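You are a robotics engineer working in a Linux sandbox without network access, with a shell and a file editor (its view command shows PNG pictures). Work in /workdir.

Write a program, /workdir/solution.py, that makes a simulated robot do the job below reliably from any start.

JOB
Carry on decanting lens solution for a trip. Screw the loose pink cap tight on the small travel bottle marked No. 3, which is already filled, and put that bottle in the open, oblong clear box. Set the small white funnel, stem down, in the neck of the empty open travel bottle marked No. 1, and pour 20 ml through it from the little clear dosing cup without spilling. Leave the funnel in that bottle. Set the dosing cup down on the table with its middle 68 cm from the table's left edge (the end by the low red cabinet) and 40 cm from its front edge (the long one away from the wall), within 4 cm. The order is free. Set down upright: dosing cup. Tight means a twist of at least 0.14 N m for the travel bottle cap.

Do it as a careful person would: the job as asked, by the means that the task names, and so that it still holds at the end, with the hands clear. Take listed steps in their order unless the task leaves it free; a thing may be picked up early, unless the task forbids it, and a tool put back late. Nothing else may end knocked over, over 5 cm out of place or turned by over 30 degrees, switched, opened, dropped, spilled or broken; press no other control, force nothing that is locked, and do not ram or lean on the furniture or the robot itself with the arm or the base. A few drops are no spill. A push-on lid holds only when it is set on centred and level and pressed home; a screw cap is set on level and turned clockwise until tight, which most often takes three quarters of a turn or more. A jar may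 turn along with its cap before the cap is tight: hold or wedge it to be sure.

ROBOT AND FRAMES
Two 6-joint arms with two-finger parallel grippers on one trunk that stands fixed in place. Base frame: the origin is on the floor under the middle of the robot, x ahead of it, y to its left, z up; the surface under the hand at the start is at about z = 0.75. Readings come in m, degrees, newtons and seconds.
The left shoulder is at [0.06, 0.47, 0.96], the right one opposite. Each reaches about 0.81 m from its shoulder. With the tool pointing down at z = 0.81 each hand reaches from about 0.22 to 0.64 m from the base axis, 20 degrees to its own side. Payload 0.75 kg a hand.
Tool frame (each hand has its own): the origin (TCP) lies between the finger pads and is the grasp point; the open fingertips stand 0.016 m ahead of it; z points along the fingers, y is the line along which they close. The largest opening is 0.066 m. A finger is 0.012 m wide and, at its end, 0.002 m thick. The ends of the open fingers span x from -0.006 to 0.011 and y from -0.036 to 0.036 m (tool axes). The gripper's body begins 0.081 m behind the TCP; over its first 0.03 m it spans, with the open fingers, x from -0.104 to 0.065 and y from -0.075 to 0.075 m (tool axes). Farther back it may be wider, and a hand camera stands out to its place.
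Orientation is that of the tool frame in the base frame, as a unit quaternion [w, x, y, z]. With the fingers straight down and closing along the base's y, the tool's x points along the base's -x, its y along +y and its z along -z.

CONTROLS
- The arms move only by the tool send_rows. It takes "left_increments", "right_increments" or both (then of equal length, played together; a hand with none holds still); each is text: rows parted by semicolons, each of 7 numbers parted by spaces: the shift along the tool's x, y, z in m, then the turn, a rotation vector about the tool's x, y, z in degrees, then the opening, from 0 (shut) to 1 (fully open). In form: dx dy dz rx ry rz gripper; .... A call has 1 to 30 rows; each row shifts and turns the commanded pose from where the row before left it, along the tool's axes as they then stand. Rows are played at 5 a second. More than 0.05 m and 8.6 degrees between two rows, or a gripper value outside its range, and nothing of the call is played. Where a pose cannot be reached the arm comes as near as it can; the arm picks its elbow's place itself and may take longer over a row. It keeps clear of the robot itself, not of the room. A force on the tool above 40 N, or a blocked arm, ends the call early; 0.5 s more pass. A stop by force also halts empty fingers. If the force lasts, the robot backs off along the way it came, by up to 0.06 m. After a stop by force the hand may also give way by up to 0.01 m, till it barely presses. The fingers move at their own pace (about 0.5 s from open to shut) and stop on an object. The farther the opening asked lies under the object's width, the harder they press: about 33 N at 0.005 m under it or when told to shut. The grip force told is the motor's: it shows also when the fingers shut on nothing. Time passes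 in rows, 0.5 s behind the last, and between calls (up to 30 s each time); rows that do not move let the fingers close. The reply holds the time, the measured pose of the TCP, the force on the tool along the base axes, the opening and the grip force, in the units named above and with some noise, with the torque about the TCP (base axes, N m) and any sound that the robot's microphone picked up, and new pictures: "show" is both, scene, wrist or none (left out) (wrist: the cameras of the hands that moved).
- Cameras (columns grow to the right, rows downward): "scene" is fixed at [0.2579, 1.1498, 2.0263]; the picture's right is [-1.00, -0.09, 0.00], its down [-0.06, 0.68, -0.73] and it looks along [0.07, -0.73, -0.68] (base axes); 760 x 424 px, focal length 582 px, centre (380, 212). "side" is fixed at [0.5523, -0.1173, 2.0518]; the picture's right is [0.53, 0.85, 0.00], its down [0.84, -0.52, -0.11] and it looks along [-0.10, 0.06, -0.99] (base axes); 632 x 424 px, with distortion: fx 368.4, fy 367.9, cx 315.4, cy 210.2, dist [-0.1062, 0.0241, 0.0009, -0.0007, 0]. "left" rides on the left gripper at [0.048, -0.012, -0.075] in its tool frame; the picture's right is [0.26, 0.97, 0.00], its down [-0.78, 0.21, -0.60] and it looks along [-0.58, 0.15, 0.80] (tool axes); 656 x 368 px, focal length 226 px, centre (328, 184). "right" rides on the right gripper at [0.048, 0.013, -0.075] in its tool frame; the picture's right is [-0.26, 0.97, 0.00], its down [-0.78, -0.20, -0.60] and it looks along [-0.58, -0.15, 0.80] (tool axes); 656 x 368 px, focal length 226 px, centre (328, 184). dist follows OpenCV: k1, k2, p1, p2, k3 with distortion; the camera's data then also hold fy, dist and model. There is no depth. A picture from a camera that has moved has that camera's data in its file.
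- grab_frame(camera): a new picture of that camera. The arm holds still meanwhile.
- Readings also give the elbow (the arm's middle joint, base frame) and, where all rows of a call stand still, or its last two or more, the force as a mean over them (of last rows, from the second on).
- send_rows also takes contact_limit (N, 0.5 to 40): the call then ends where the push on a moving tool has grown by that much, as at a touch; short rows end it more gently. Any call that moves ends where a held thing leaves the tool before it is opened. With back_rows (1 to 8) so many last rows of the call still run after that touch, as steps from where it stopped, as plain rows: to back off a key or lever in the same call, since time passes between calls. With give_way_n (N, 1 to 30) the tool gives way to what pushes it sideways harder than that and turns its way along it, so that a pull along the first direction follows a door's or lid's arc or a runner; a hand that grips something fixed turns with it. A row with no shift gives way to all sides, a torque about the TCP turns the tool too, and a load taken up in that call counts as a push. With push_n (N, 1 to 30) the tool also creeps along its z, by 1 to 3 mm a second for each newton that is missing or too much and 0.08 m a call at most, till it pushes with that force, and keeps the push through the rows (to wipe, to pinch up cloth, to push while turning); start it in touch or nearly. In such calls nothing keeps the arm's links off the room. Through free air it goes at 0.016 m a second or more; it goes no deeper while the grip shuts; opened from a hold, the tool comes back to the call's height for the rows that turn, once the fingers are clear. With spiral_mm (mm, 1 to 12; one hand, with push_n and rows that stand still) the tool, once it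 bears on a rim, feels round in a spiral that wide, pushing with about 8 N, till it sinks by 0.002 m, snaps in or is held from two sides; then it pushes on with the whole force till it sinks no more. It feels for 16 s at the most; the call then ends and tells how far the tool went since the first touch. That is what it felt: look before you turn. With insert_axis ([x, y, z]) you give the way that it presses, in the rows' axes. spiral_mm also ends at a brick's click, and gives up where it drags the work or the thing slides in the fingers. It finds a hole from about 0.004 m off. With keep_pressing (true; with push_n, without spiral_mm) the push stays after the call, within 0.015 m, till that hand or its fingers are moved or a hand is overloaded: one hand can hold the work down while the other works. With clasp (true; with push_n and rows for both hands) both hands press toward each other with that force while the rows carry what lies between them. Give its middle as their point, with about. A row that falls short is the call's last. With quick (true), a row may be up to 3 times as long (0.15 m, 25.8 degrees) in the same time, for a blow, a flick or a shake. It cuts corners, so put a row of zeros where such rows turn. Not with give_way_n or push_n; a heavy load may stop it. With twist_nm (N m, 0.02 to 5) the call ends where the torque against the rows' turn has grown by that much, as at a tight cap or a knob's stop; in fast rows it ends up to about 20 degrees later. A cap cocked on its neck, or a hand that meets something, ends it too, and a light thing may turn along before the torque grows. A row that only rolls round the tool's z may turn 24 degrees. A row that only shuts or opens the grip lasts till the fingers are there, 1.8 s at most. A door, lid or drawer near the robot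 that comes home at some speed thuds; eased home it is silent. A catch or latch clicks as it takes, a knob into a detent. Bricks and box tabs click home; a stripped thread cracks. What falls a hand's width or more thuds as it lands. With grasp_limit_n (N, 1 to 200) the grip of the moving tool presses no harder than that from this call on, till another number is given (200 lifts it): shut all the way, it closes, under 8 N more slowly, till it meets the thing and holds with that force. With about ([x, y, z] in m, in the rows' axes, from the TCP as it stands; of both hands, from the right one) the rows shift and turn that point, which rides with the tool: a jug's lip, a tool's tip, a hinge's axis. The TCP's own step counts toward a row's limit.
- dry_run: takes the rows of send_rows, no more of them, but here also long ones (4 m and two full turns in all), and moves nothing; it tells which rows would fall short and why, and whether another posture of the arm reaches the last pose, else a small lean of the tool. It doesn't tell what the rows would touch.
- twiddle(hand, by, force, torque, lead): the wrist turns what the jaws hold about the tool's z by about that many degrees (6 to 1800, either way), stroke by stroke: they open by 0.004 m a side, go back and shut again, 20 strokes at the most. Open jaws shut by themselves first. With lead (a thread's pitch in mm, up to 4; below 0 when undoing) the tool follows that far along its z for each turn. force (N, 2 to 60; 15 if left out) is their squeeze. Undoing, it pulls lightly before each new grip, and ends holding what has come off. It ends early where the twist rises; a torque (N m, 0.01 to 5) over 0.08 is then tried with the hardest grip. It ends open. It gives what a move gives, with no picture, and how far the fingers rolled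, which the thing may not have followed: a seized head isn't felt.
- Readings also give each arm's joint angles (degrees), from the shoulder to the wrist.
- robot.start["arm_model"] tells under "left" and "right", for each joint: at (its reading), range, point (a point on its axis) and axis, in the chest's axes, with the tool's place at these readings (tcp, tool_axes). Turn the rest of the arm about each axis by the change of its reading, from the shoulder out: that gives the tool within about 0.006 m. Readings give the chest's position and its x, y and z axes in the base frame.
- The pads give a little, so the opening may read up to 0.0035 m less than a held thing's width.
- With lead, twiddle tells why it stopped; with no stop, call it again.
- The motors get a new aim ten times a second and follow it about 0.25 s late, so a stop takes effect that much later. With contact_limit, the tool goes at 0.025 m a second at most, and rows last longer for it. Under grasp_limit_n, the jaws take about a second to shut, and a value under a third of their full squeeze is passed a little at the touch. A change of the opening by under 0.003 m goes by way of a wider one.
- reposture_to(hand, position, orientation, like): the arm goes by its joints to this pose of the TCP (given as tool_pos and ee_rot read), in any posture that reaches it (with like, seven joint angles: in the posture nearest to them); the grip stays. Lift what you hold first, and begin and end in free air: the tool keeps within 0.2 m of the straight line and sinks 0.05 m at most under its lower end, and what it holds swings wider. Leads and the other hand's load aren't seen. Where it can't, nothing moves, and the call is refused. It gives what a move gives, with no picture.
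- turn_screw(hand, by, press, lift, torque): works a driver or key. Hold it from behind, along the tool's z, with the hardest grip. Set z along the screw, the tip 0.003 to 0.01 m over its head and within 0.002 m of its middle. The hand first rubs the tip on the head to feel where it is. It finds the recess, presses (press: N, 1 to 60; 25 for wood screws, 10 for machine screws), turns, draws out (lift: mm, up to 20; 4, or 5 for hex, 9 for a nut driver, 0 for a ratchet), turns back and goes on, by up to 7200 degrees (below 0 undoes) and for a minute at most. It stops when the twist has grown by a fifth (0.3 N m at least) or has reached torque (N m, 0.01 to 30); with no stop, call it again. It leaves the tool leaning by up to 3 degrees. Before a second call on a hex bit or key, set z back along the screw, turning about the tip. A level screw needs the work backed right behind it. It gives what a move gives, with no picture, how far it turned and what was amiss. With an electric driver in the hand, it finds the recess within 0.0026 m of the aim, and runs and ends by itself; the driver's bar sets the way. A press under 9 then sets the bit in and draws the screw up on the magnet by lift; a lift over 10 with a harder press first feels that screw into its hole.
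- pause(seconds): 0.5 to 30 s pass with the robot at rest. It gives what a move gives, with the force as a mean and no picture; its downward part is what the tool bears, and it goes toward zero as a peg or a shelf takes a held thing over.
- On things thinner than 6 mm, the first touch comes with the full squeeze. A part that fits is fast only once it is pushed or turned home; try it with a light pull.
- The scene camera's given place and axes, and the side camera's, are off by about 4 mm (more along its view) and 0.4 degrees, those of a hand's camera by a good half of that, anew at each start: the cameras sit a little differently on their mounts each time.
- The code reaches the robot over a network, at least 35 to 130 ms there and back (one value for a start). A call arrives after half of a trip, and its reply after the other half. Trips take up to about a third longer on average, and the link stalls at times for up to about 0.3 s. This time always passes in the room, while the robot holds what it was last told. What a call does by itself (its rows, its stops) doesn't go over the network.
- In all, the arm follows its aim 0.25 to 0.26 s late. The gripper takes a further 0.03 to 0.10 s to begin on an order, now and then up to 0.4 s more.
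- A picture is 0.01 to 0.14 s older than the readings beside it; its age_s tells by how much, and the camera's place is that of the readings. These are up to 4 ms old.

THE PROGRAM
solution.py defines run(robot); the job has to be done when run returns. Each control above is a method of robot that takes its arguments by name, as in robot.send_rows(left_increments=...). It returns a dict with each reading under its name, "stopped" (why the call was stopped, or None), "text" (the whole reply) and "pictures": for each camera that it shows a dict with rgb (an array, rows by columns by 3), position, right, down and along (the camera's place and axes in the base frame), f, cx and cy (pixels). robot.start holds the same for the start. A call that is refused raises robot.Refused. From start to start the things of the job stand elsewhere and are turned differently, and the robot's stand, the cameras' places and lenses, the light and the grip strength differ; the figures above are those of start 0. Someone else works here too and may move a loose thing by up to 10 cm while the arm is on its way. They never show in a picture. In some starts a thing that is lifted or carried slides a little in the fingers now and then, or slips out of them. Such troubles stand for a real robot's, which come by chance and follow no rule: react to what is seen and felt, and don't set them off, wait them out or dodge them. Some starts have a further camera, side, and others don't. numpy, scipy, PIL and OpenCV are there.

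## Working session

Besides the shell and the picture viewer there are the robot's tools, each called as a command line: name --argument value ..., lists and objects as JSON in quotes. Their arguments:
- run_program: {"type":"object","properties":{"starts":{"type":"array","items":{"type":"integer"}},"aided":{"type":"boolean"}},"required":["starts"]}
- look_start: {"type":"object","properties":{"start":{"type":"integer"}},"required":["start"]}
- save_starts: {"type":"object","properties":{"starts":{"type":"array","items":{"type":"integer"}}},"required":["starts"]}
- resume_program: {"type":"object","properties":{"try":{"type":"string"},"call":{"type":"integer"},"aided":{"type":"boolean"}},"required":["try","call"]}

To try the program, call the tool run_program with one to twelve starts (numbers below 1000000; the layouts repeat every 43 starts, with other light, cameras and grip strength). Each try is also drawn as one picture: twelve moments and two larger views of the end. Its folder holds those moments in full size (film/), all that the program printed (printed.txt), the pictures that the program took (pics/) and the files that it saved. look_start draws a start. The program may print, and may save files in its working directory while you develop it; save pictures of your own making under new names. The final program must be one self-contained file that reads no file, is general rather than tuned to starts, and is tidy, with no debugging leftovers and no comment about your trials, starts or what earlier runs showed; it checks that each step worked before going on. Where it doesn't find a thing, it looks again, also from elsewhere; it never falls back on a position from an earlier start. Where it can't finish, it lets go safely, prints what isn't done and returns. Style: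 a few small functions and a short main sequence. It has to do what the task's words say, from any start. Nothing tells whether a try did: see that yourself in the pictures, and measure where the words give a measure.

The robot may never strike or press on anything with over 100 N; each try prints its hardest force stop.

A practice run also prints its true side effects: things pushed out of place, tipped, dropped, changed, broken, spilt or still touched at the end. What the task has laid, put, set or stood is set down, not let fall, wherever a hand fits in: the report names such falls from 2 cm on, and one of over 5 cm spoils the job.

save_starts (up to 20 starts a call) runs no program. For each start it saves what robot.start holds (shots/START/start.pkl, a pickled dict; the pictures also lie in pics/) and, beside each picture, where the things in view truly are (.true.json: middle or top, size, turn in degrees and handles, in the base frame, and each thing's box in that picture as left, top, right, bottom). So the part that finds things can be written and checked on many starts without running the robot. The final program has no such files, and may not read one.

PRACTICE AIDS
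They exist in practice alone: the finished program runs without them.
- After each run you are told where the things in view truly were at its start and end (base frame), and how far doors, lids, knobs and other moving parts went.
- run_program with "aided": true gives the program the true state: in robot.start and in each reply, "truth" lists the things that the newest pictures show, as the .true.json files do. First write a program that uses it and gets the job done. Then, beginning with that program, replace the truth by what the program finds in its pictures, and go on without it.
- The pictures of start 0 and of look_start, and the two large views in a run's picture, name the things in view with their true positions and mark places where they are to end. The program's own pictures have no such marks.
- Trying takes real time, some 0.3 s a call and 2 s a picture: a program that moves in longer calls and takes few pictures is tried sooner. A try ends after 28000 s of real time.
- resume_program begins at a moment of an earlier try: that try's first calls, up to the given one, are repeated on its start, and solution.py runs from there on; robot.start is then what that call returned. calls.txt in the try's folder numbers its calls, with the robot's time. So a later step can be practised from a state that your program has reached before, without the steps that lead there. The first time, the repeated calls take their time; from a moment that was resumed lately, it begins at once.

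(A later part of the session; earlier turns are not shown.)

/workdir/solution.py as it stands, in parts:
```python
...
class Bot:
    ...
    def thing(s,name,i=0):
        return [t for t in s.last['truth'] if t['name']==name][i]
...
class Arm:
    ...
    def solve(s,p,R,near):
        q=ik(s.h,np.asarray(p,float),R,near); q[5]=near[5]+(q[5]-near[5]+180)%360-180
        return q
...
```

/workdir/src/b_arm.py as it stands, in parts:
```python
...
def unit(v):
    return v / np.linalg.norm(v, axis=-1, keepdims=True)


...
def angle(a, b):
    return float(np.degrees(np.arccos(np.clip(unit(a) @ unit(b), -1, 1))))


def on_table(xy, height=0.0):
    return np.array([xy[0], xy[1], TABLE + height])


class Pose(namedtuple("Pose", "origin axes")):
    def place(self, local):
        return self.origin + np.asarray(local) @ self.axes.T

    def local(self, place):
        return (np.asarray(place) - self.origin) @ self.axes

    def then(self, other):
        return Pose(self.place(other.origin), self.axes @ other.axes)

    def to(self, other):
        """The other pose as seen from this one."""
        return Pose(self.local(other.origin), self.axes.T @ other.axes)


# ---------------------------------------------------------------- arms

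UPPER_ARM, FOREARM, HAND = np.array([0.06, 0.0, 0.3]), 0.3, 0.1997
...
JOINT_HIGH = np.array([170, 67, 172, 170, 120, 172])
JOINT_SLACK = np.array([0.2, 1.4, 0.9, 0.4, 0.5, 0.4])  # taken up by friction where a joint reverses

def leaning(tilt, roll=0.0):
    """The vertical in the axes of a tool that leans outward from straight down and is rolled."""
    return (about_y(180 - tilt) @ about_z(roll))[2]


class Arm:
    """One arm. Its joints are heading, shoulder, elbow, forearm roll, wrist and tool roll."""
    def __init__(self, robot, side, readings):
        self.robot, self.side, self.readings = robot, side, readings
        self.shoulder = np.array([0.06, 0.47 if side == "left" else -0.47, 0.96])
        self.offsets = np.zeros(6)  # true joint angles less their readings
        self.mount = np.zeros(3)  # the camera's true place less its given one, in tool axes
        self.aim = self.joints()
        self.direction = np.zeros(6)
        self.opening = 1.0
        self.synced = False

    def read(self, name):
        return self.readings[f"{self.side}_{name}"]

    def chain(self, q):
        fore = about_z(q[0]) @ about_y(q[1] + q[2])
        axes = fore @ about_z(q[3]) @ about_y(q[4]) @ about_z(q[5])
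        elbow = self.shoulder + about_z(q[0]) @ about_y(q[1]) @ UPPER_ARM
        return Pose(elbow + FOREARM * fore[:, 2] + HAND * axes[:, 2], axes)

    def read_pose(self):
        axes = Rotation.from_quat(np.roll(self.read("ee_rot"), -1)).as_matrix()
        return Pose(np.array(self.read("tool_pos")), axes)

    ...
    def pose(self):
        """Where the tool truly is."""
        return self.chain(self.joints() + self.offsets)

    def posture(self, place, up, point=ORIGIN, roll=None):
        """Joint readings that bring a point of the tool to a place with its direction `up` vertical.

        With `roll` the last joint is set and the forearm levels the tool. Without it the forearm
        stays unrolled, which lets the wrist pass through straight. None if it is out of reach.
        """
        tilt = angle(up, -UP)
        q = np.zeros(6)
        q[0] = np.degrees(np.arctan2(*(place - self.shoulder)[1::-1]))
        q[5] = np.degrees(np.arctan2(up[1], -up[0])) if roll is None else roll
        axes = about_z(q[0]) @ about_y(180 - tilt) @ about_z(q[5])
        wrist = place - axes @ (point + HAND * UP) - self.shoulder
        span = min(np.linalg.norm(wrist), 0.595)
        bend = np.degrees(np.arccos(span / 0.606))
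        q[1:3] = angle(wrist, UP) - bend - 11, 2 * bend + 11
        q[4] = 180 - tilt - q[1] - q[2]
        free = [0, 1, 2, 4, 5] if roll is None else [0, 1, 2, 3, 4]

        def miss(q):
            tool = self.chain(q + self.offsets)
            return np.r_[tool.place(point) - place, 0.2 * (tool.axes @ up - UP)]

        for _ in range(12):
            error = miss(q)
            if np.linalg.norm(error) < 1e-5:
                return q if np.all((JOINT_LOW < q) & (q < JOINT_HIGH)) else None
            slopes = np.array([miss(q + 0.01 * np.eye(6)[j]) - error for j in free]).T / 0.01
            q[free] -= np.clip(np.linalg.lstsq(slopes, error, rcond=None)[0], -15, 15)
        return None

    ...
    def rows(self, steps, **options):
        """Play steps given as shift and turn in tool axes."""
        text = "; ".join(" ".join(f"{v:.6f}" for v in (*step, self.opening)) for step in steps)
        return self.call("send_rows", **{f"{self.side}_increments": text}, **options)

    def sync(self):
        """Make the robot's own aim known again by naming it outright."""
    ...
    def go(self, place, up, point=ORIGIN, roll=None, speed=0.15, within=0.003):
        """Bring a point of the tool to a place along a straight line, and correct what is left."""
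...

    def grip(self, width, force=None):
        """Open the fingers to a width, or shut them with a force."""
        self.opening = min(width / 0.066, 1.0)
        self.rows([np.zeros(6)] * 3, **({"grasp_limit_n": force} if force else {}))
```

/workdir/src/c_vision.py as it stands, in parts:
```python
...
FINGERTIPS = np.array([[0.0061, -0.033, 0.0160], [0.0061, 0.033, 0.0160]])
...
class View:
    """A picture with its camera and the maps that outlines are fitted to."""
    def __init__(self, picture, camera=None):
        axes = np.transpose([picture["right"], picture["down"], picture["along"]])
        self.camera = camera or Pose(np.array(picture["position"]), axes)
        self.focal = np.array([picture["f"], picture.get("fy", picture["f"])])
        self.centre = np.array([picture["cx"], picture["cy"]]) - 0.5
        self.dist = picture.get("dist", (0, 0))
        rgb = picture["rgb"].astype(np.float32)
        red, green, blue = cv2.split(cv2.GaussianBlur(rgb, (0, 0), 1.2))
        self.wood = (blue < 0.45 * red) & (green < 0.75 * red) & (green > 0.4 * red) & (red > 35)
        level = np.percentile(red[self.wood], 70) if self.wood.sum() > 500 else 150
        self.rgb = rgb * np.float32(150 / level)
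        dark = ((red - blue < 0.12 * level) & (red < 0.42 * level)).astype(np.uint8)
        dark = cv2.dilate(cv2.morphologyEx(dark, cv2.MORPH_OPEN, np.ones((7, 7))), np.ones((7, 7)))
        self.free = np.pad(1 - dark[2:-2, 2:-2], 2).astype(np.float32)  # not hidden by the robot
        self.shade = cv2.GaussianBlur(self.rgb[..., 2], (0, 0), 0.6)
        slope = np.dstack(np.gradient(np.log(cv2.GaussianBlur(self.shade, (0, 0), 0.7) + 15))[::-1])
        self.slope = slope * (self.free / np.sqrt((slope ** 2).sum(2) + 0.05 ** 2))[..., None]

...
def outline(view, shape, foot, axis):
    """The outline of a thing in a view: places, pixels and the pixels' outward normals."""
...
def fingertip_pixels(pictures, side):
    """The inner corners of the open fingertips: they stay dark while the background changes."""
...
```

```bash
cd /workdir && rm -f obs.pkl && sed -i 's/^FINGERTIPS = .*/FINGERTIPS = np.array([[0.0083, -0.0335, 0.016], [0.0080, 0.0335, 0.016]])  # their inner corners/' src/c_vision.py
cat > src/d_world.py <<'EOF'
# ---------------------------------------------------------------- what is where

Sighting = namedtuple("Sighting", "arm joints mark seen")


class Mark:
    """A spot on the table where a thing has stood still; `spread` is the doubt of the first guess."""

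    def __init__(self, xy, spread):
        self.guess, self.xy, self.spread = np.array(xy[:2]), np.array(xy[:2]), spread


class Thing:
    def __init__(self, name, shape, xy, spread=0.01):
        self.name, self.shape, self.height = name, shape, shape[-1, 1]
        self.stand(xy, spread)

    def stand(self, xy, spread=0.03):
        self.foot, self.mark = on_table(xy), Mark(xy, spread)

    def at(self, height):
        return self.foot + height * UP


class World:
    """The arms and all sightings, from which the errors of the joint readings are reckoned."""

    def __init__(self, robot):
        self.robot = robot
        readings = dict(robot.start)
        self.left, self.right = self.arms = [Arm(robot, side, readings) for side in ("left", "right")]
        self.sightings = []

    def calibrate(self):
        marks = list({sighting.mark: None for sighting in self.sightings})

        def errors(x):
            offsets, spots = dict(zip(self.arms, x[:12].reshape(2, 6))), dict(zip(marks, x[12:].reshape(-1, 2)))
            found = [x[:12] / np.tile(JOINT_DOUBT, 2), *((spots[m] - m.guess) / m.spread for m in marks)]
            for arm, joints, mark, (middle, height) in self.sightings:
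                camera = arm.chain(joints + offsets[arm]).then(arm.camera)
                miss, far = camera.local(on_table(spots[mark], height)) - middle, np.linalg.norm(middle)
                deep = unit(middle) * (miss @ unit(middle))
                miss = (miss - deep) / (0.0007 + 0.003 * far) + deep / (0.001 + 0.05 * far ** 2)
                found.append(miss / (1 + miss @ miss / 9) ** 0.35)
            return np.concatenate(found)

        x = np.concatenate([self.left.offsets, self.right.offsets, *(mark.xy for mark in marks)])
        x = least_squares(errors, x, x_scale="jac", max_nfev=12).x
        self.left.offsets, self.right.offsets = x[:12].reshape(2, 6)
        for mark, xy in zip(marks, x[12:].reshape(-1, 2)):
            mark.xy = xy

    def sight(self, arm, view, thing, fit):
        """Take in a fit of a standing thing; this latest sighting says where it is."""
        height = thing.shape[:, 1].mean()
        middle = view.camera.local(fit.foot + height * fit.axis)
        self.sightings.append(Sighting(arm, arm.joints(), thing.mark, (middle, height)))
        self.calibrate()
        camera = arm.pose().then(arm.camera)
        ray = camera.axes @ middle
        ray *= (1 + (TABLE + height - camera.origin[2]) / ray[2]) / 2
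        thing.foot = camera.origin + ray - height * UP
EOF
python3 - <<'EOF'
import re
s=open('/workdir/src/b_arm.py').read()
s=s.replace("""JOINT_SLACK =""","""JOINT_DOUBT = np.array([1.2, 1.5, 1.5, 3.5, 2.5, 3.0])  # how far the readings may be off
JOINT_SLACK =""")
s=s.replace("""        self.mount = np.zeros(3)  # the camera's true place less its given one, in tool axes
""","""        self.camera = self.read_pose().to(given_camera(readings["pictures"][side]))  # in tool axes
""")
s=s.replace("""# ---------------------------------------------------------------- arms
""","""def given_camera(picture):
    return Pose(np.array(picture["position"]), np.transpose([picture[k] for k in ("right", "down", "along")]))


# ---------------------------------------------------------------- arms
""")
s=s.replace("""    def grip(self,""","""    def picture(self):
        return self.rows([np.zeros(6)], show="wrist")["pictures"][self.side]

    def view(self):
        return View(self.picture(), self.pose().then(self.camera))

    def grip(self,""")
open('/workdir/src/b_arm.py','w').write(s)
s=open('/workdir/src/c_vision.py').read()
s=s.replace("""        axes = np.transpose([picture["right"], picture["down"], picture["along"]])
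        self.camera = camera or Pose(np.array(picture["position"]), axes)
""","""        self.picture, self.camera = picture, camera or given_camera(picture)
""")
s=s.rstrip()+'''


def seat_camera(arm, pictures):
    """Shift a hand's camera to where it sees the open fingertips in their true place."""
    rays = View(pictures[0], arm.camera).ray(fingertip_pixels(pictures, arm.side))
    tips = FINGERTIPS if arm.side == "left" else FINGERTIPS[::-1] * [1, -1, 1]
    across = np.eye(3) - rays[:, :, None] * rays[:, None]
    shift = np.linalg.solve(across.sum(0) + 0.03 * np.eye(3), np.einsum("nij,nj->i", across, tips - arm.camera.origin))
    if np.linalg.norm(shift) < 0.006:
        arm.camera = Pose(arm.camera.origin + shift, arm.camera.axes)
'''
open('/workdir/src/c_vision.py','w').write(s)
EOF
cat > exp/devwrap.py <<'EOF'

# ================= development only
import pickle, traceback, time
np.set_printoptions(precision=4, suppress=True, linewidth=170)
LOG=[]; STATE={'truth':{}, 'n':0}
class Logged:
    def __init__(s, robot):
        s._r=robot; s.start=robot.start; s.Refused=robot.Refused; s._keep('start',{},robot.start)
    def _keep(s,name,args,rep):
        d={k:v for k,v in rep.items() if k!='pictures'}; d['call']=name; d['args']=args
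        d['pictures']={c:{k:(v if k!='rgb' else cv2.imencode('.png',v[...,::-1])[1]) for k,v in p.items()} for c,p in (rep.get('pictures') or {}).items()}
        LOG.append(d)
        if 't' in rep: STATE['t']=rep['t']
        if rep.get('truth'): STATE['list']=rep['truth']
    def __getattr__(s,name):
        def f(**a):
            rep=getattr(s._r,name)(**a); s._keep(name,a,rep); return rep
        return f
def say(*a): print(f"[{len(LOG)-1} t{STATE.get('t',0):.0f}]",*a)
def mm(v): return np.round(np.asarray(v)*1e3,1)
def truth(name,i=0,lst=None):
    L=[t for t in (lst or STATE['list']) if t['name']==name]
    return L[i] if len(L)>i else None
def status(arm,tag=''):
    p=arm.pose()
    say(tag,arm.side[0],'tcp',mm(p.origin),'lag',np.round(arm.aim-arm.joints(),1),'q',np.round(arm.joints(),0),'F',arm.read('wrist_force'),'M',arm.read('moment'),'gap',arm.read('finger_gap'),arm.read('finger_force'),arm.readings['stopped'] or '')
_locate=locate
def locate(view,shape,foot,*a,**k):
    fit=_locate(view,shape,foot,*a,**k)
    if STATE.get('draw',True):
        px=outline(view,shape,fit.foot,fit.axis)[1]; c=px.mean(0); r=int(max(40,0.75*np.ptp(px,axis=0).max())); z=300/(2*r)
        M=np.array([[z,0,150-z*c[0]],[0,z,150-z*c[1]]])
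        im=cv2.warpAffine(view.picture['rgb'][...,::-1].copy(),M,(300,300),flags=cv2.INTER_CUBIC)
        for p in px: cv2.circle(im,tuple(np.round(M@[*p,1]).astype(int).tolist()),1,(0,255,0),-1)
        cv2.putText(im,f"c{len(LOG)-1} s{fit.score:.2f}",(3,14),0,0.5,(255,255,255),1)
        STATE.setdefault('fits',[]).append(im)
    return fit
def dump():
    pickle.dump(LOG,open('log.pkl','wb'))
    F=STATE.get('fits',[])
    for k in range(0,len(F),24):
        f=F[k:k+24]; f=f+[np.zeros_like(f[0])]*(-len(f)%6)
        cv2.imwrite(f'fits{k//24}.jpg',cv2.resize(np.vstack([np.hstack(f[i:i+6]) for i in range(0,len(f),6)]),None,fx=.8,fy=.8,interpolation=cv2.INTER_AREA))
_run=run
def run(robot):
    try: _run(Logged(robot))
    except Exception: traceback.print_exc(); print(traceback.format_exc())
    finally: dump()
EOF
cat > build.py <<'EOF'
import sys,glob
parts=sorted(glob.glob('/workdir/src/*.py'))
args=sys.argv[1:]
s='\n\n'.join(open(p).read().rstrip()+'\n' for p in parts)
for a in args:
    if a!='final': s+='\n\n'+open(f'/workdir/exp/{a}.py').read()
if 'final' not in args: s+=open('/workdir/exp/devwrap.py').read()
compile(s,'solution.py','exec')
open('/workdir/solution.py','w').write(s); print(len(s.splitlines()),'lines')
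EOF
cat > exp/e3.py <<'EOF'
def things_from_truth():
    T=STATE['list']
    def xy(n,i=0): return np.array(truth(n,i)['centre'][:2])+np.random.default_rng(i+len(n)).normal(0,0.005,2)
    return dict(cap=Thing('cap',CAP,xy('travel bottle cap')),b3=Thing('b3',BOTTLE,xy('travel bottle')),b1=Thing('b1',BOTTLE,xy('travel bottle',1)),
        funnel=Thing('funnel',FUNNEL,xy('small funnel')),cup=Thing('cup',CUP,xy('dosing cup')))
def look(w,arm,th,tilt,roll,d,span=0.025,true=None):
    arm.go(th.at(th.height/2),leaning(tilt,roll),np.array([0,0,d]),roll=None,within=0.006)
    v=arm.view(); fit=locate(v,th.shape,th.foot,span=span,lean=3); before=fit.foot.copy()
    w.sight(arm,v,th,fit)
    say(th.name,tilt,roll,d,'score %.2f'%fit.score,'before',mm(before-true),'after',mm(th.foot-true),'off',np.round(arm.offsets,1))
    return v.picture
def run(robot):
    w=World(robot); T=things_from_truth(); L=w.left
    tr={k:on_table(truth(*n)['centre']) for k,n in dict(cap=('travel bottle cap',),b3=('travel bottle',),b1=('travel bottle',1),funnel=('small funnel',)).items()}
    status(L,'start'); L.sync(); status(L,'sync'); print(L.readings['text'])
    pics=[]
    pics.append(look(w,L,T['cap'],0,0,0.16,true=tr['cap'])); status(L)
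    pics.append(look(w,L,T['cap'],0,80,0.14,true=tr['cap']))
    pics.append(look(w,L,T['cap'],0,-80,0.14,true=tr['cap']))
    pics.append(look(w,L,T['funnel'],30,0,0.14,true=tr['funnel']))
    c=L.camera.origin; seat_camera(L,pics); say('mount',mm(L.camera.origin-c))
    look(w,L,T['b3'],35,0,0.13,true=tr['b3'])
    look(w,L,T['b3'],0,0,0.12,true=tr['b3'])
    look(w,L,T['cap'],0,0,0.12,true=tr['cap'])
    look(w,L,T['cap'],0,0,0.06,0.01,true=tr['cap'])
    cap=T['cap']
    L.go(cap.at(0.045),-UP,within=0.001); status(L,'above')
    L.go(cap.at(0.022),-UP,speed=0.05,within=0.001); status(L,'at cap')
    v=L.view(); fit=locate(v,CAP,cap.foot,span=0.006); say('cap in tool',mm(L.pose().local(fit.foot)),fit.score)
    L.grip(0,30); L.rows([np.zeros(6)]*4); status(L,'gripped')
    L.go(cap.at(0.17),-UP,speed=0.1); status(L,'lifted')
    v=L.view(); fit=locate(v,CAP,L.pose().place([0,0,0.022]),span=0.006,lean=5); held=L.pose().local(fit.foot); up=fit.axis@L.pose().axes; say('cap in tool',mm(held),up,fit.score)
    b=T['b3']
    L.go(b.at(0.15),-UP,held); v=L.view(); fit=locate(v,BOTTLE,b.foot,span=0.01); w.sight(L,v,b,fit); say('b3',mm(b.foot-tr['b3']),fit.score)
    L.go(b.at(0.11),-UP,held); v=L.view(); fit=locate(v,BOTTLE,b.foot,span=0.01); say('b3',mm(fit.foot-tr['b3']),fit.score)
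    L.go(b.at(0.09),-UP,held,roll=None,speed=0.05,within=0.0007); status(L,'over neck'); L.view()
    say('aim - b3',mm(L.pose().place(held)-b.foot))
    for h in (0.084,0.078,0.072):
        L.go(b.at(h),-UP,held,speed=0.03,within=1); status(L,'down'); say('aim - b3',mm(L.pose().place(held)-b.foot))
    L.view(); L.robot.grab_frame(camera='scene')
EOF
python3 build.py e3
```

```text
563 lines
```

run_program --starts '[2]' --aided true

```text
start 2: the program ran to its end; ended at 26 s after 7 calls; force stops 0; side effects: none; picture: runs/006_start2/film.png
truly, at the start (base frame, m): travel bottle middle [0.449, 0.245, 0.79], turned -10.0 degrees; travel box middle [0.594, 0.001, 0.78], turned -56.0 degrees; small funnel middle [0.381, 0.113, 0.778], turned -109.0 degrees; travel bottle middle [0.404, -0.084, 0.79], turned -156.0 degrees; dosing cup middle [0.467, -0.336, 0.771], turned 48.0 degrees; table top [0.615, -0.02, 0.75], turned -90.0 degrees; travel bottle cap middle [0.33, 0.19, 0.761], turned -90.0 degrees
truly, at the end (base frame, m): travel bottle middle [0.449, 0.245, 0.79], turned -10.0 degrees; travel box middle [0.594, 0.001, 0.78], turned -56.0 degrees; small funnel middle [0.381, 0.113, 0.778], turned -109.0 degrees; travel bottle middle [0.404, -0.084, 0.79], turned -156.0 degrees; dosing cup middle [0.467, -0.336, 0.771], turned 48.0 degrees; table top [0.615, -0.02, 0.75], turned -90.0 degrees; travel bottle cap middle [0.33, 0.19, 0.761], turned -90.0 degrees
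54.8 1035.9] lag [-0.  -0.1 -0.   0.1 -0.   0. ] q [-51.  10.  82.  -0.  89. -50.] F [-0.3, 0.7, 4.3] M [0.01, -0.02, -0.02] gap 0.066 0.0 
t: 0.9
left_tool_pos: [0.3185, 0.1548, 1.0359]
left_ee_rot: [-0.004, 0.001, 1.0, 0.003]
left_wrist_force: [-0.3, 0.7, 4.3]
left_moment: [0.01, -0.02, -0.02]
left_finger_gap: 0.066
left_finger_force: 0.0
left_joint angles: [50.6, 9.9, 0.0, 82.0, 0.1, 88.8, 50.4]
left_elbow: [0.13, 0.385, 1.245]
right_tool_pos: [0.2627, -0.1232, 1.1022]
right_ee_rot: [-0.003, 0.0, 1.0, -0.005]
right_wrist_force: [-1.8, -1.6, -1.2]
right_moment: [0.16, -0.15, 0.01]
right_finger_gap: 0.066
right_finger_force: 0.0
right_joint angles: [59.7, 9.8, 0.0, 69.4, 0.0, 101.5, 59.7]
right_elbow: [0.1151, -0.375, 1.246]
chest position: [0.0, -0.0001, 0.9601]
chest axes: [[1.0, 0.0, 0.0], [0.0, 1.0, 0.0], [0.0, 0.0, 1.0]]
[7 t26] cap 0 0 0.16 score 0.90 before [-11.9  -3.   -0.2] after [2.1 1.2 0.1] off [ 0.3  0.  -0.2  1.9 -0.8 -0. ]
[7 t26]  l tcp [343.6 195.4 918.7] lag [-0.  -2.1 -0.9 -0.   0.1 -0. ] q [-45.  12. 103.   0.  66.  -0.] F [0.3, 0.1, -9.4] M [-0.22, -0.25, -0.03] gap 0.066 0.1 
Traceback (most recent call last):
  File "solution.py", line 561, in run
    try: _run(Logged(robot))
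         ~~~~^^^^^^^^^^^^^^^
  File "solution.py", line 493, in run
    pics.append(look(w,L,T['cap'],0,80,0.14,true=tr['cap']))
                ~~~~^^^^^^^^^^^^^^^^^^^^^^^^^^^^^^^^^^^^^^^
  File "solution.py", line 482, in look
    arm.go(th.at(th.height/2),leaning(tilt,roll),np.array([0,0,d]),roll=None,within=0.006)
    ~~~~~~^^^^^^^^^^^^^^^^^^^^^^^^^^^^^^^^^^^^^^^^^^^^^^^^^^^^^^^^^^^^^^^^^^^^^^^^^^^^^^^^
  File "solution.py", line 221, in go
    raise Trouble(f"the {self.side} arm cannot reach {np.round(place, 2)}")
<run_path>.Trouble: the left arm cannot reach [0.33 0.19 0.76]
Traceback (most recent call last):
  File "solution.py", line 561, in run
    try: _run(Logged(robot))
         ~~~~^^^^^^^^^^^^^^^
  File "solution.py", line 493, in run
    pics.append(look(w,L,T['cap'],0,80,0.14,true=tr['cap']))
                ~~~~^^^^^^^^^^^^^^^^^^^^^^^^^^^^^^^^^^^^^^^
  File "solution.py", line 482, in look
    arm.go(th.at(th.height/2),leaning(tilt,roll),np.array([0,0,d]),roll=None,within=0.006)
    ~~~~~~^^^^^^^^^^^^^^^^^^^^^^^^^^^^^^^^^^^^^^^^^^^^^^^^^^^^^^^^^^^^^^^^^^^^^^^^^^^^^^^^
  File "solution.py", line 221, in go
    raise Trouble(f"the {self.side} arm cannot reach {np.round(place, 2)}")
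<run_path>.Trouble: the left arm cannot reach [0.33 0.19 0.76]
```

```bash
cd /workdir && cut -c1-200 runs/006_start2/calls.txt; head -3 runs/006_start2/printed.txt
```

```text
1 0.9 s reposture_to
2 6.9 s send_rows
3 12.7 s send_rows
4 18.5 s send_rows
5 24.4 s send_rows
6 25.6 s send_rows
7 26.4 s send_rows
[0 t0] start l tcp [ 318.5  154.8 1036.4] lag [0. 0. 0. 0. 0. 0.] q [-51.  10.  82.  -0.  89. -50.] F [-0.6, -0.5, 0.7] M [0.03, -0.02, 0.01] gap 0.066 0.2 
[1 t1] sync l tcp [ 318.5  154.8 1035.9] lag [-0.  -0.1 -0.   0.1 -0.   0. ] q [-51.  10.  82.  -0.  89. -50.] F [-0.3, 0.7, 4.3] M [0.01, -0.02, -0.02] gap 0.066 0.0 
t: 0.9
```

```bash
cd /workdir && python3 - <<'EOF'
s=open('src/b_arm.py').read()
s=s.replace("""        tilt = angle(up, -UP)
        q = np.zeros(6)
""","""        tilt = angle(up, -UP)
        if roll is None and tilt < 12:
            roll = self.aim[5]
        q = np.zeros(6)
""")
open('src/b_arm.py','w').write(s)
s=open('exp/e3.py').read()
s=s.replace("roll=None,within=0.006","roll=roll if tilt==0 else None,within=0.006").replace("; print(L.readings['text'])","")
open('exp/e3.py','w').write(s)
s=open('exp/devwrap.py').read()
s=s.replace("traceback.print_exc(); print(traceback.format_exc())","print(traceback.format_exc()[-900:])")
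open('exp/devwrap.py','w').write(s)
EOF
python3 build.py e3
```

```text
565 lines
```

run_program --starts '[2]' --aided true

```text
start 2: the program ran to its end; ended at 75 s after 42 calls; force stops 0; side effects: spare bottle/cap is still touched; picture: runs/007_start2/film.png
truly, at the start (base frame, m): travel bottle middle [0.449, 0.245, 0.79], turned -10.0 degrees; travel box middle [0.594, 0.001, 0.78], turned -56.0 degrees; small funnel middle [0.381, 0.113, 0.778], turned -109.0 degrees; travel bottle middle [0.404, -0.084, 0.79], turned -156.0 degrees; dosing cup middle [0.467, -0.336, 0.771], turned 48.0 degrees; table top [0.615, -0.02, 0.75], turned -90.0 degrees; travel bottle cap middle [0.33, 0.19, 0.761], turned -90.0 degrees
truly, at the end (base frame, m): travel bottle middle [0.449, 0.245, 0.79], turned -10.0 degrees; travel box middle [0.594, 0.001, 0.78], turned -56.0 degrees; small funnel middle [0.381, 0.113, 0.778], turned -109.0 degrees; travel bottle middle [0.404, -0.084, 0.79], turned -156.0 degrees; dosing cup middle [0.467, -0.336, 0.771], turned 48.0 degrees; table top [0.615, -0.02, 0.75], turned -90.0 degrees; travel bottle cap middle [0.449, 0.245, 0.833], turned -78.0 degrees; travel bottle cap middle [0.83, 0.03, 0.761], turned -90.0 degrees; lens solution bottle middle [0.896, 0.197, 0.828], turned 94.0 degrees
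truly, parts that move: lens solution bottle flip lid turns from 0 (shut) to 150 (open) degrees: -0 at the start, -0 to -0 on the way, -0 at the end
3] after [ 4.2 -1.2 -0.7] off [ 0.3 -0.2 -0.2  1.7 -0.8 -1.2]
[9 t26] cap 0 -80 0.14 score 0.90 before [ 1.6 -1.   2.9] after [ 1.4 -0.8  1. ] off [ 0.4 -0.1 -0.2  1.5 -0.8 -0.8]
[12 t33] funnel 30 0 0.14 score 0.92 before [8.7 7.8 4.5] after [4.  9.  0.5] off [ 0.   0.1 -0.3  1.5  0.1 -1. ]
[12 t33] mount [-2.  -0.5  2.1]
[14 t36] b3 35 0 0.13 score 0.77 before [4.9 9.5 1.7] after [3.9 3.9 0.9] off [-0.8  0.4 -0.8  2.4  0.6 -1. ]
[16 t41] b3 0 0 0.12 score 0.81 before [-3.6 -1.2  4.9] after [0.5 3.4 1.5] off [-1.2  0.3 -0.2  3.9 -0.2 -2.6]
[18 t45] cap 0 0 0.12 score 0.94 before [ 2.   2.4 -2.3] after [ 1.6  2.6 -1. ] off [-1.2  0.2 -0.2  3.9 -0.1 -2.8]
[20 t47] cap 0 0 0.06 score 0.93 before [ 2.1  2.9 -0.4] after [ 2.2  2.9 -0.2] off [-1.2  0.1 -0.1  4.  -0.4 -2.9]
[21 t48] above l tcp [332.3 192.6 794.5] lag [ 0.1 -0.2  0.5 -0.4 -0.7  0.1] q [-44.  24. 111.  -4.  45.   0.] F [1.2, -3.7, 6.6] M [0.31, 0.2, -0.11] gap 0.066 0.1 
[23 t51] at cap l tcp [332.3 193.3 771.5] lag [ 0.1 -0.2 -0.6  0.  -0.2  0.2] q [-44.  28. 112.  -4.  41.   0.] F [-10.3, 9.7, 2.9] M [-0.32, -0.21, 0.07] gap 0.066 0.2 
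[24 t52] cap in tool [-0.1 -0.8 20.2] 0.9283832244663759
[26 t55] gripped l tcp [333.6 193.1 771.8] lag [-0.1 -0.3 -0.4  0.2 -0.2 -0.5] q [-44.  28. 111.  -4.  41.   1.] F [-6.2, 5.4, 3.4] M [-0.13, -0.28, -0.03] gap 0.025 33.2 
[28 t60] lifted l tcp [331.9 191.9 919.7] lag [ 0.1 -2.4 -0.6 -0.3  0.  -0. ] q [-44.  11. 103.  -4.  66.   1.] F [-0.2, -0.4, -9.9] M [-0.15, -0.29, 0.0] gap 0.025 32.8 
[29 t60] cap in tool [ 0.7 -0.1 19.5] [ 0.0159 -0.0146 -0.9998] 0.6293636258876595
[32 t64] b3 [0.7 3.5 1.2] 0.7489750297303095
[34 t67] b3 [-0.2  3.1  3. ] 0.5634733643608064
[36 t69] over neck l tcp [450.4 247.7 860.4] lag [-0.1 -0.5  0.5 -0.3 -0.5  0.4] q [-28.  26.  93.  -4.  62.   2.] F [3.5, -1.4, 5.2] M [0.26, 0.23, -0.05] gap 0.025 33.6 
[37 t70] aim - b3 [-0.3 -0.5 89.3]
[38 t71] down l tcp [449.9 247.8 856.7] lag [-0.1 -0.2  0.3 -0.3 -0.5  0.4] q [-28.  26.  93.  -4.  61.   2.] F [2.9, -1.4, 6.5] M [0.16, 0.31, 0.02] gap 0.025 33.1 
[38 t71] aim - b3 [-0.4 -0.5 86. ]
[39 t73] down l tcp [449.2 248.2 847.2] lag [-0.  -0.4  0.2 -0.2 -0.6  0.4] q [-28.  27.  93.  -4.  60.   2.] F [-1.1, 0.0, 5.3] M [0.17, 0.26, 0.04] gap 0.025 33.0 
[39 t73] aim - b3 [-1.2 -0.  76.5]
[40 t74] down l tcp [450.6 248.2 843.7] lag [ 0.2 -0.1  0.  -0.2 -0.3  0.2] q [-28.  27.  94.  -4.  59.   3.] F [3.1, -2.5, 6.1] M [0.16, 0.3, 0.01] gap 0.025 33.2 
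[40 t74] aim - b3 [ 0.4 -0.1 73. ]
```

```bash
cd /workdir && ls runs/007_start2 runs/007_start2/pics | head -50 && head -12 runs/007_start2/printed.txt | cut -c1-220 && cat runs/007_start2/calls.txt | tr '\n' ';'
```

```text
runs/007_start2:
calls.txt
film
film.png
fits0.jpg
log.pkl
pics
printed.txt
solution.py

runs/007_start2/pics:
000_left.json
000_left.png
000_right.json
000_right.png
000_scene.json
000_scene.png
000_side.json
000_side.png
005_left.json
005_left.png
008_left.json
008_left.png
013_left.json
013_left.png
017_left.json
017_left.png
019_left.json
019_left.png
022_left.json
022_left.png
024_left.json
024_left.png
027_left.json
027_left.png
031_left.json
031_left.png
038_left.json
038_left.png
042_left.json
042_left.png
044_left.json
044_left.png
048_left.json
048_left.png
052_left.json
052_left.png
054_scene.json
054_scene.png
[0 t0] start l tcp [ 318.5  154.8 1036.4] lag [0. 0. 0. 0. 0. 0.] q [-51.  10.  82.  -0.  89. -50.] F [-0.6, -0.5, 0.7] M [0.03, -0.02, 0.01] gap 0.066 0.2 
[1 t1] sync l tcp [ 318.5  154.8 1035.9] lag [-0.  -0.1 -0.   0.1 -0.   0. ] q [-51.  10.  82.  -0.  89. -50.] F [-0.3, 0.7, 4.3] M [0.01, -0.02, -0.02] gap 0.066 0.0 
[4 t7] cap 0 0 0.16 score 0.91 before [-11.9  -2.9   0.3] after [1.9 1.3 0.1] off [ 0.3  0.1 -0.2  1.9 -0.8 -0. ]
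[4 t7]  l tcp [344.7 195.  917.5] lag [ 0.  -2.1 -0.9  0.4 -0.2  0. ] q [-45.  12. 103.  -0.  66.   0.] F [1.1, -2.3, -6.5] M [0.06, 0.23, 0.04] gap 0.066 0.0 
[6 t13] cap 0 80 0.14 score 0.89 before [ 4.3 -1.  -3.3] after [ 4.2 -1.2 -0.7] off [ 0.3 -0.2 -0.2  1.7 -0.8 -1.2]
[9 t26] cap 0 -80 0.14 score 0.90 before [ 1.6 -1.   2.9] after [ 1.4 -0.8  1. ] off [ 0.4 -0.1 -0.2  1.5 -0.8 -0.8]
[12 t33] funnel 30 0 0.14 score 0.92 before [8.7 7.8 4.5] after [4.  9.  0.5] off [ 0.   0.1 -0.3  1.5  0.1 -1. ]
[12 t33] mount [-2.  -0.5  2.1]
[14 t36] b3 35 0 0.13 score 0.77 before [4.9 9.5 1.7] after [3.9 3.9 0.9] off [-0.8  0.4 -0.8  2.4  0.6 -1. ]
[16 t41] b3 0 0 0.12 score 0.81 before [-3.6 -1.2  4.9] after [0.5 3.4 1.5] off [-1.2  0.3 -0.2  3.9 -0.2 -2.6]
[18 t45] cap 0 0 0.12 score 0.94 before [ 2.   2.4 -2.3] after [ 1.6  2.6 -1. ] off [-1.2  0.2 -0.2  3.9 -0.1 -2.8]
[20 t47] cap 0 0 0.06 score 0.93 before [ 2.1  2.9 -0.4] after [ 2.2  2.9 -0.2] off [-1.2  0.1 -0.1  4.  -0.4 -2.9]
1 0.9 s reposture_to;2 4.9 s send_rows;3 6.1 s send_rows;4 6.9 s send_rows;5 12.6 s send_rows;6 13.4 s send_rows;7 19.1 s send_rows;8 24.7 s send_rows;9 25.5 s send_rows;10 31.2 s send_rows;11 32.2 s send_rows;12 33.0 s send_rows;13 35.2 s send_rows;14 36.0 s send_rows;15 40.5 s send_rows;16 41.3 s send_rows;17 43.9 s send_rows;18 44.7 s send_rows;19 46.4 s send_rows;20 47.2 s send_rows;21 48.5 s send_rows;22 50.1 s send_rows;23 51.3 s send_rows;24 52.1 s send_rows;25 53.8 s send_rows;26 55.1 s send_rows;27 58.6 s send_rows;28 59.6 s send_rows;29 60.4 s send_rows;30 62.7 s send_rows;31 63.7 s send_rows;32 64.5 s send_rows;33 66.1 s send_rows;34 66.9 s send_rows;35 68.3 s send_rows;36 69.3 s send_rows;37 70.2 s send_rows;38 71.4 s send_rows;39 72.6 s send_rows;40 73.9 s send_rows;41 74.7 s send_rows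;42 74.8 s grab_frame;
```

View /workdir/runs/007_start2/fits0.jpg

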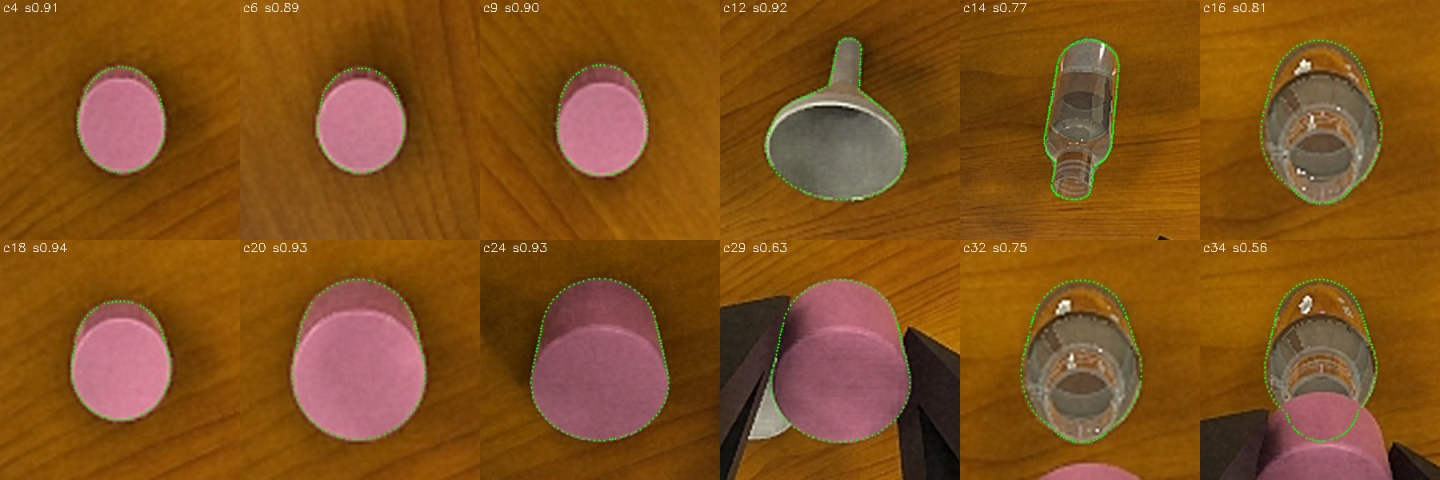

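```bash
cd /workdir && python3 - <<'EOF'
s=open('exp/devwrap.py').read()
s=s.replace("""        LOG.append(d)
""","""        w=STATE.get('world')
        if w: d['arms']={a.side:dict(offsets=a.offsets.tolist(),camera=[a.camera.origin.tolist(),a.camera.axes.tolist()],aim=a.aim.tolist(),direction=a.direction.tolist(),opening=a.opening) for a in w.arms}
        LOG.append(d)
""")
s=s.replace("_run=run\n","""_init=World.__init__
def _winit(s,robot):
    _init(s,robot); STATE['world']=s
World.__init__=_winit
def restore(robot,arms):
    pics=robot.start.setdefault('pictures',{}) or {}
    dummy=dict(position=[0,0,0],right=[1,0,0],down=[0,1,0],along=[0,0,1])
    robot.start=dict(robot.start,pictures={'left':dummy,'right':dummy,**pics})
    w=World(robot)
    for a in w.arms:
        d=arms.get(a.side,{})
        for k,v in d.items(): setattr(a,k,Pose(np.array(v[0]),np.array(v[1])) if k=='camera' else v if k=='opening' else np.array(v))
    return w
_run=run
""")
open('exp/devwrap.py','w').write(s)
EOF
cat > exp/e4.py <<'EOF'
def run(robot):
    w=restore(robot,{'left':dict(offsets=[-1.2,0.1,-0.1,4,-0.4,-2.9],opening=0.)}); L=w.left
    def st(tag):
        t=truth('travel bottle cap'); b=truth('travel bottle')
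        say(tag,'tcp',mm(L.pose().origin),'roll %.0f'%L.joints()[5],'F',L.read('wrist_force'),'Mz',L.read('moment')[2],L.readings['stopped'] or '', '| cap',t and (t['centre'],t['yaw'],t['tilt']),'b',b and (b['centre'],b['yaw'],b['tilt']), [l for l in L.readings['text'].split('\n') if not l.startswith(('left_','right_','t:','chest'))][:3])
    st('start')
    L.rows([np.zeros(6)]*10,push_n=6,show='wrist'); st('push')
    L.rows([[0,0,0,0,0,-15]]*10,push_n=4,show='wrist'); st('back')
    for i in range(10):
        L.rows([[0,0,0,0,0,7.5]]*4,push_n=10,show='wrist'); st('turn')
EOF
python3 build.py e4
```

```text
550 lines
```

resume_program --try "007_start2" --call 41 --aided true

```text
start 2: the program ran to its end; ended at 95 s after 12 calls; force stops 0; side effects: spare bottle/cap is still touched; picture: runs/008_start2/film.png
truly, at the start (base frame, m): travel bottle middle [0.449, 0.245, 0.79], turned -10.0 degrees; travel box middle [0.594, 0.001, 0.78], turned -56.0 degrees; small funnel middle [0.381, 0.113, 0.778], turned -109.0 degrees; travel bottle middle [0.404, -0.084, 0.79], turned -156.0 degrees; dosing cup middle [0.467, -0.336, 0.771], turned 48.0 degrees; table top [0.615, -0.02, 0.75], turned -90.0 degrees; travel bottle cap middle [0.33, 0.19, 0.761], turned -90.0 degrees
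truly, at the end (base frame, m): travel bottle middle [0.453, 0.242, 0.79], turned 118.0 degrees; travel box middle [0.594, 0.001, 0.78], turned -56.0 degrees; small funnel middle [0.381, 0.113, 0.778], turned -109.0 degrees; travel bottle middle [0.404, -0.084, 0.79], turned -156.0 degrees; dosing cup middle [0.467, -0.336, 0.771], turned 48.0 degrees; table top [0.615, -0.02, 0.75], turned -90.0 degrees; travel bottle cap middle [0.453, 0.243, 0.824], turned 132.0 degrees; travel bottle cap middle [0.83, 0.03, 0.761], turned -90.0 degrees; lens solution bottle middle [0.896, 0.197, 0.828], turned 94.0 degrees
truly, parts that move: lens solution bottle flip lid turns from 0 (shut) to 150 (open) degrees: -0 at the start, -0 to -0 on the way, -0 at the end
[0.451, 0.244, 0.79], -10.0, 0) ["left joints allow a turn about the tool's z of: [170.0, -170.0]"]
[2 t80] back tcp [454.  250.3 836.6] roll -146 F [1.2, 0.9, 7.6] Mz -0.15  | cap ([0.452, 0.247, 0.826], 71.0, 1) b ([0.453, 0.247, 0.79], 136.0, 1) ["left joints allow a turn about the tool's z of: [320.0, -20.0]"]
[3 t81] turn tcp [455.1 248.1 836.2] roll -117 F [2.6, -0.8, 17.8] Mz -0.07  | cap ([0.453, 0.244, 0.826], 42.0, 1) b ([0.454, 0.244, 0.79], 128.0, 1) ["left joints allow a turn about the tool's z of: [290.0, -50.0]"]
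[4 t83] turn tcp [455.1 247.9 836.2] roll -87 F [1.2, 0.4, 12.0] Mz -0.01  | cap ([0.453, 0.244, 0.826], 12.0, 2) b ([0.454, 0.244, 0.79], 126.0, 1) ["left joints allow a turn about the tool's z of: [260.0, -80.0]"]
[5 t84] turn tcp [455.1 247.6 835.9] roll -57 F [4.9, -1.2, 16.4] Mz -0.02  | cap ([0.453, 0.244, 0.826], -18.0, 2) b ([0.454, 0.244, 0.79], 125.0, 1) ["left joints allow a turn about the tool's z of: [230.0, -110.0]"]
[6 t86] turn tcp [455.  247.5 835.8] roll -27 F [-4.0, 0.9, 11.9] Mz -0.04  | cap ([0.452, 0.244, 0.826], -48.0, 2) b ([0.453, 0.244, 0.79], 124.0, 2) ["left joints allow a turn about the tool's z of: [200.0, -140.0]"]
[7 t87] turn tcp [455.2 247.1 835.5] roll 3 F [-0.7, 1.3, 13.7] Mz -0.07  | cap ([0.453, 0.244, 0.825], -78.0, 2) b ([0.453, 0.243, 0.79], 123.0, 1) ["left joints allow a turn about the tool's z of: [170.0, -170.0]"]
[8 t89] turn tcp [454.9 246.5 835. ] roll 33 F [-3.5, 2.1, 14.6] Mz -0.05  | cap ([0.453, 0.243, 0.825], -108.0, 2) b ([0.454, 0.243, 0.79], 122.0, 1) ["left joints allow a turn about the tool's z of: [140.0, -200.0]"]
[9 t90] turn tcp [454.6 246.2 834.8] roll 63 F [-5.4, 1.9, 15.2] Mz -0.04  | cap ([0.453, 0.243, 0.825], -138.0, 2) b ([0.453, 0.243, 0.79], 121.0, 1) ["left joints allow a turn about the tool's z of: [110.0, -230.0]"]
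[10 t92] turn tcp [454.2 246.  834.8] roll 93 F [-7.3, 3.1, 12.6] Mz -0.03  | cap ([0.452, 0.243, 0.825], -168.0, 2) b ([0.453, 0.243, 0.79], 120.0, 2) ["left joints allow a turn about the tool's z of: [80.0, -260.0]"]
[11 t93] turn tcp [454.2 246.1 834.5] roll 123 F [-2.8, 1.2, 13.9] Mz -0.02  | cap ([0.453, 0.243, 0.824], 161.0, 2) b ([0.453, 0.243, 0.79], 119.0, 2) ["left joints allow a turn about the tool's z of: [50.0, -290.0]"]
[12 t94] turn tcp [454.1 246.2 834.3] roll 153 F [0.3, -0.7, 14.8] Mz -0.04  | cap ([0.453, 0.243, 0.824], 132.0, 2) b ([0.453, 0.242, 0.79], 118.0, 2) ["left joints allow a turn about the tool's z of: [20.0, -320.0]"]
```

```bash
cd /workdir && tail -4 runs/008_start2/calls.txt; head -3 runs/008_start2/printed.txt | cut -c1-260
cat > exp/e4.py <<'EOF'
def run(robot):
    w=restore(robot,{'left':dict(offsets=[-1.2,0.1,-0.1,4,-0.4,-2.9],opening=0.)}); L=w.left
    def st(tag):
        t=truth('travel bottle cap'); b=truth('travel bottle')
        say(tag,'tcp',mm(L.pose().origin),'roll %.0f'%L.joints()[5],'F',L.read('wrist_force'),'Mz',L.read('moment')[2],L.readings['stopped'] or '', '| cap',t and (t['centre'],t['yaw'],t['tilt']),'b',b and (b['centre'],b['yaw'],b['tilt']), [l for l in L.readings['text'].split('\n') if not l.startswith(('left','right_','t:','chest'))][:3])
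    st('start')
    L.grip(0.036); st('open')
    L.rows([[0,0,0,0,0,-20]]*15); st('back')
    L.grip(0,200); L.picture(); st('shut')
    for i in range(8):
        L.rows([[0,0,0,0,0,5]]*6,push_n=25,keep_pressing=True,show='wrist'); st('turn')
EOF
python3 build.py e4
```

```text
50 90.2 s send_rows
51 91.6 s send_rows
52 93.0 s send_rows
53 94.5 s send_rows
[0 t75] start tcp [451.2 248.4 843.8] roll 3 F [2.3, -1.8, 5.4] Mz 0.01  | cap ([0.449, 0.245, 0.833], -78.0, 0) b ([0.449, 0.245, 0.79], -10.0, 0) ["left joints allow a turn about the tool's z of: [170.0, -170.0]"]
[1 t77] push tcp [453.2 247.5 836.3] roll 3 F [0.9, 1.4, 9.6] Mz -0.04  | cap ([0.451, 0.244, 0.826], -78.0, 0) b ([0.451, 0.244, 0.79], -10.0, 0) ["left joints allow a turn about the tool's z of: [170.0, -170.0]"]
[2 t80] back tcp [454.  250.3 836.6] roll -146 F [1.2, 0.9, 7.6] Mz -0.15  | cap ([0.452, 0.247, 0.826], 71.0, 1) b ([0.453, 0.247, 0.79], 136.0, 1) ["left joints allow a turn about the tool's z of: [320.0, -20.0]"]
551 lines
```

resume_program --try "008_start2" --call 53 --aided true

```text
start 2: the program ran to its end; ended at 116 s after 12 calls; force stops 0; side effects: spare bottle is still touched; spare bottle/cap is still touched; picture: runs/009_start2/film.png
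truly, at the start (base frame, m): travel bottle middle [0.449, 0.245, 0.79], turned -10.0 degrees; travel box middle [0.594, 0.001, 0.78], turned -56.0 degrees; small funnel middle [0.381, 0.113, 0.778], turned -109.0 degrees; travel bottle middle [0.404, -0.084, 0.79], turned -156.0 degrees; dosing cup middle [0.467, -0.336, 0.771], turned 48.0 degrees; table top [0.615, -0.02, 0.75], turned -90.0 degrees; travel bottle cap middle [0.33, 0.19, 0.761], turned -90.0 degrees
truly, at the end (base frame, m): travel bottle middle [0.457, 0.228, 0.79], turned -101.0 degrees; travel box middle [0.594, 0.001, 0.78], turned -56.0 degrees; small funnel middle [0.381, 0.113, 0.778], turned -109.0 degrees; travel bottle middle [0.404, -0.084, 0.79], turned -156.0 degrees; dosing cup middle [0.467, -0.336, 0.771], turned 48.0 degrees; table top [0.615, -0.02, 0.75], turned -90.0 degrees; travel bottle cap middle [0.455, 0.229, 0.824], turned -94.0 degrees; travel bottle cap middle [0.83, 0.03, 0.761], turned -90.0 degrees; lens solution bottle middle [0.896, 0.197, 0.828], turned 94.0 degrees; lens solution bottle cap middle [0.896, 0.197, 0.902], turned 94.0 degrees; artificial flower pot middle [0.874, 0.294, 0.848], turned -90.0 degrees
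truly, parts that move: lens solution bottle flip lid turns from 0 (shut) to 150 (open) degrees: -0 at the start, -0 to -0 on the way, -0 at the end
[0 t94] start tcp [454.2 246.3 834.3] roll 153 F [0.4, -0.3, 14.7] Mz -0.02  | cap ([0.453, 0.243, 0.824], 132.0, 2) b ([0.453, 0.242, 0.79], 118.0, 2) []
[1 t96] open tcp [451.9 247.7 825.8] roll 153 F [1.5, -0.2, 4.2] Mz -0.01  | cap ([0.454, 0.242, 0.824], 132.0, 0) b ([0.454, 0.242, 0.79], 118.0, 0) []
[2 t100] back tcp [450.7 248.7 824.5] roll -146 F [1.2, -1.5, 3.6] Mz 0.01  | cap ([0.454, 0.246, 0.824], 140.0, 0) b ([0.454, 0.246, 0.79], 126.0, 0) []
[4 t102] shut tcp [450.7 248.9 824.3] roll -147 F [4.6, -2.2, 5.7] Mz -0.06  | cap ([0.449, 0.244, 0.824], 145.0, 0) b ([0.45, 0.245, 0.79], 131.0, 0) []
[5 t104] turn tcp [458.8 242.5 824.3] roll -117 F [-3.7, 2.5, 27.4] Mz -0.14  | cap ([0.457, 0.238, 0.824], 116.0, 2) b ([0.458, 0.238, 0.79], 103.0, 2) []
[6 t105] turn tcp [461.  239.1 824.1] roll -87 F [-0.7, 0.2, 33.0] Mz -0.05  | cap ([0.458, 0.234, 0.824], 86.0, 3) b ([0.46, 0.234, 0.79], 75.0, 3) []
[7 t107] turn tcp [459.6 236.5 823.9] roll -58 F [-2.0, -0.9, 33.9] Mz 0.09  | cap ([0.457, 0.232, 0.824], 56.0, 3) b ([0.458, 0.231, 0.79], 46.0, 3) []
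[8 t109] turn tcp [459.5 236.3 823.7] roll -28 F [-3.3, -0.6, 33.2] Mz 0.12  | cap ([0.457, 0.233, 0.824], 26.0, 2) b ([0.456, 0.231, 0.79], 18.0, 2) []
[9 t111] turn tcp [460.  236.5 823.4] roll 3 F [-2.0, -1.9, 34.5] Mz -0.01  | cap ([0.457, 0.233, 0.824], -4.0, 0) b ([0.457, 0.233, 0.79], -12.0, 0) []
[10 t113] turn tcp [460.6 235.1 823.5] roll 32 F [-9.2, 1.9, 30.2] Mz 0.05  | cap ([0.458, 0.232, 0.824], -34.0, 2) b ([0.459, 0.232, 0.79], -41.0, 2) []
[11 t114] turn tcp [459.7 233.2 823.5] roll 63 F [-1.0, -4.1, 34.2] Mz -0.03  | cap ([0.457, 0.23, 0.824], -63.0, 3) b ([0.459, 0.23, 0.79], -71.0, 3) []
[12 t116] turn tcp [457.2 231.8 823.6] roll 93 F [-3.7, -3.4, 37.2] Mz 0.09  | cap ([0.455, 0.229, 0.824], -94.0, 3) b ([0.457, 0.228, 0.79], -101.0, 3) []
```

```bash
cd /workdir && cat > exp/e4.py <<'EOF'
def run(robot):
    w=restore(robot,{'left':dict(offsets=[-1.2,0.1,-0.1,4,-0.4,-2.9],opening=0.)}); L=w.left
    def st(tag):
        t=truth('travel bottle cap'); b=truth('travel bottle')
        say(tag,'tcp',mm(L.pose().origin),'roll %.0f'%L.joints()[5],'F',L.read('wrist_force'),'Mz',L.read('moment')[2],L.readings['stopped'] or '', '| cap',t and (t['centre'],t['yaw'],t['tilt']),'b',b and (b['centre'],b['yaw'],b['tilt']), [l for l in L.readings['text'].split('\n') if not l.startswith(('left','right_','t:','chest'))][:3])
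    st('start')
    L.sync(); st('sync')
    L.grip(0.036); st('open')
    L.rows([[0,0,0,0,0,-20]]*15); st('back')
    L.grip(0,200); L.picture(); st('shut')
    for i in range(8):
        L.rows([[0,0,0,0,0,5]]*6,push_n=[10,15,20,25,25,30,30,30][i],keep_pressing=True,show='wrist'); st('turn')
EOF
python3 build.py e4
```

```text
552 lines
```

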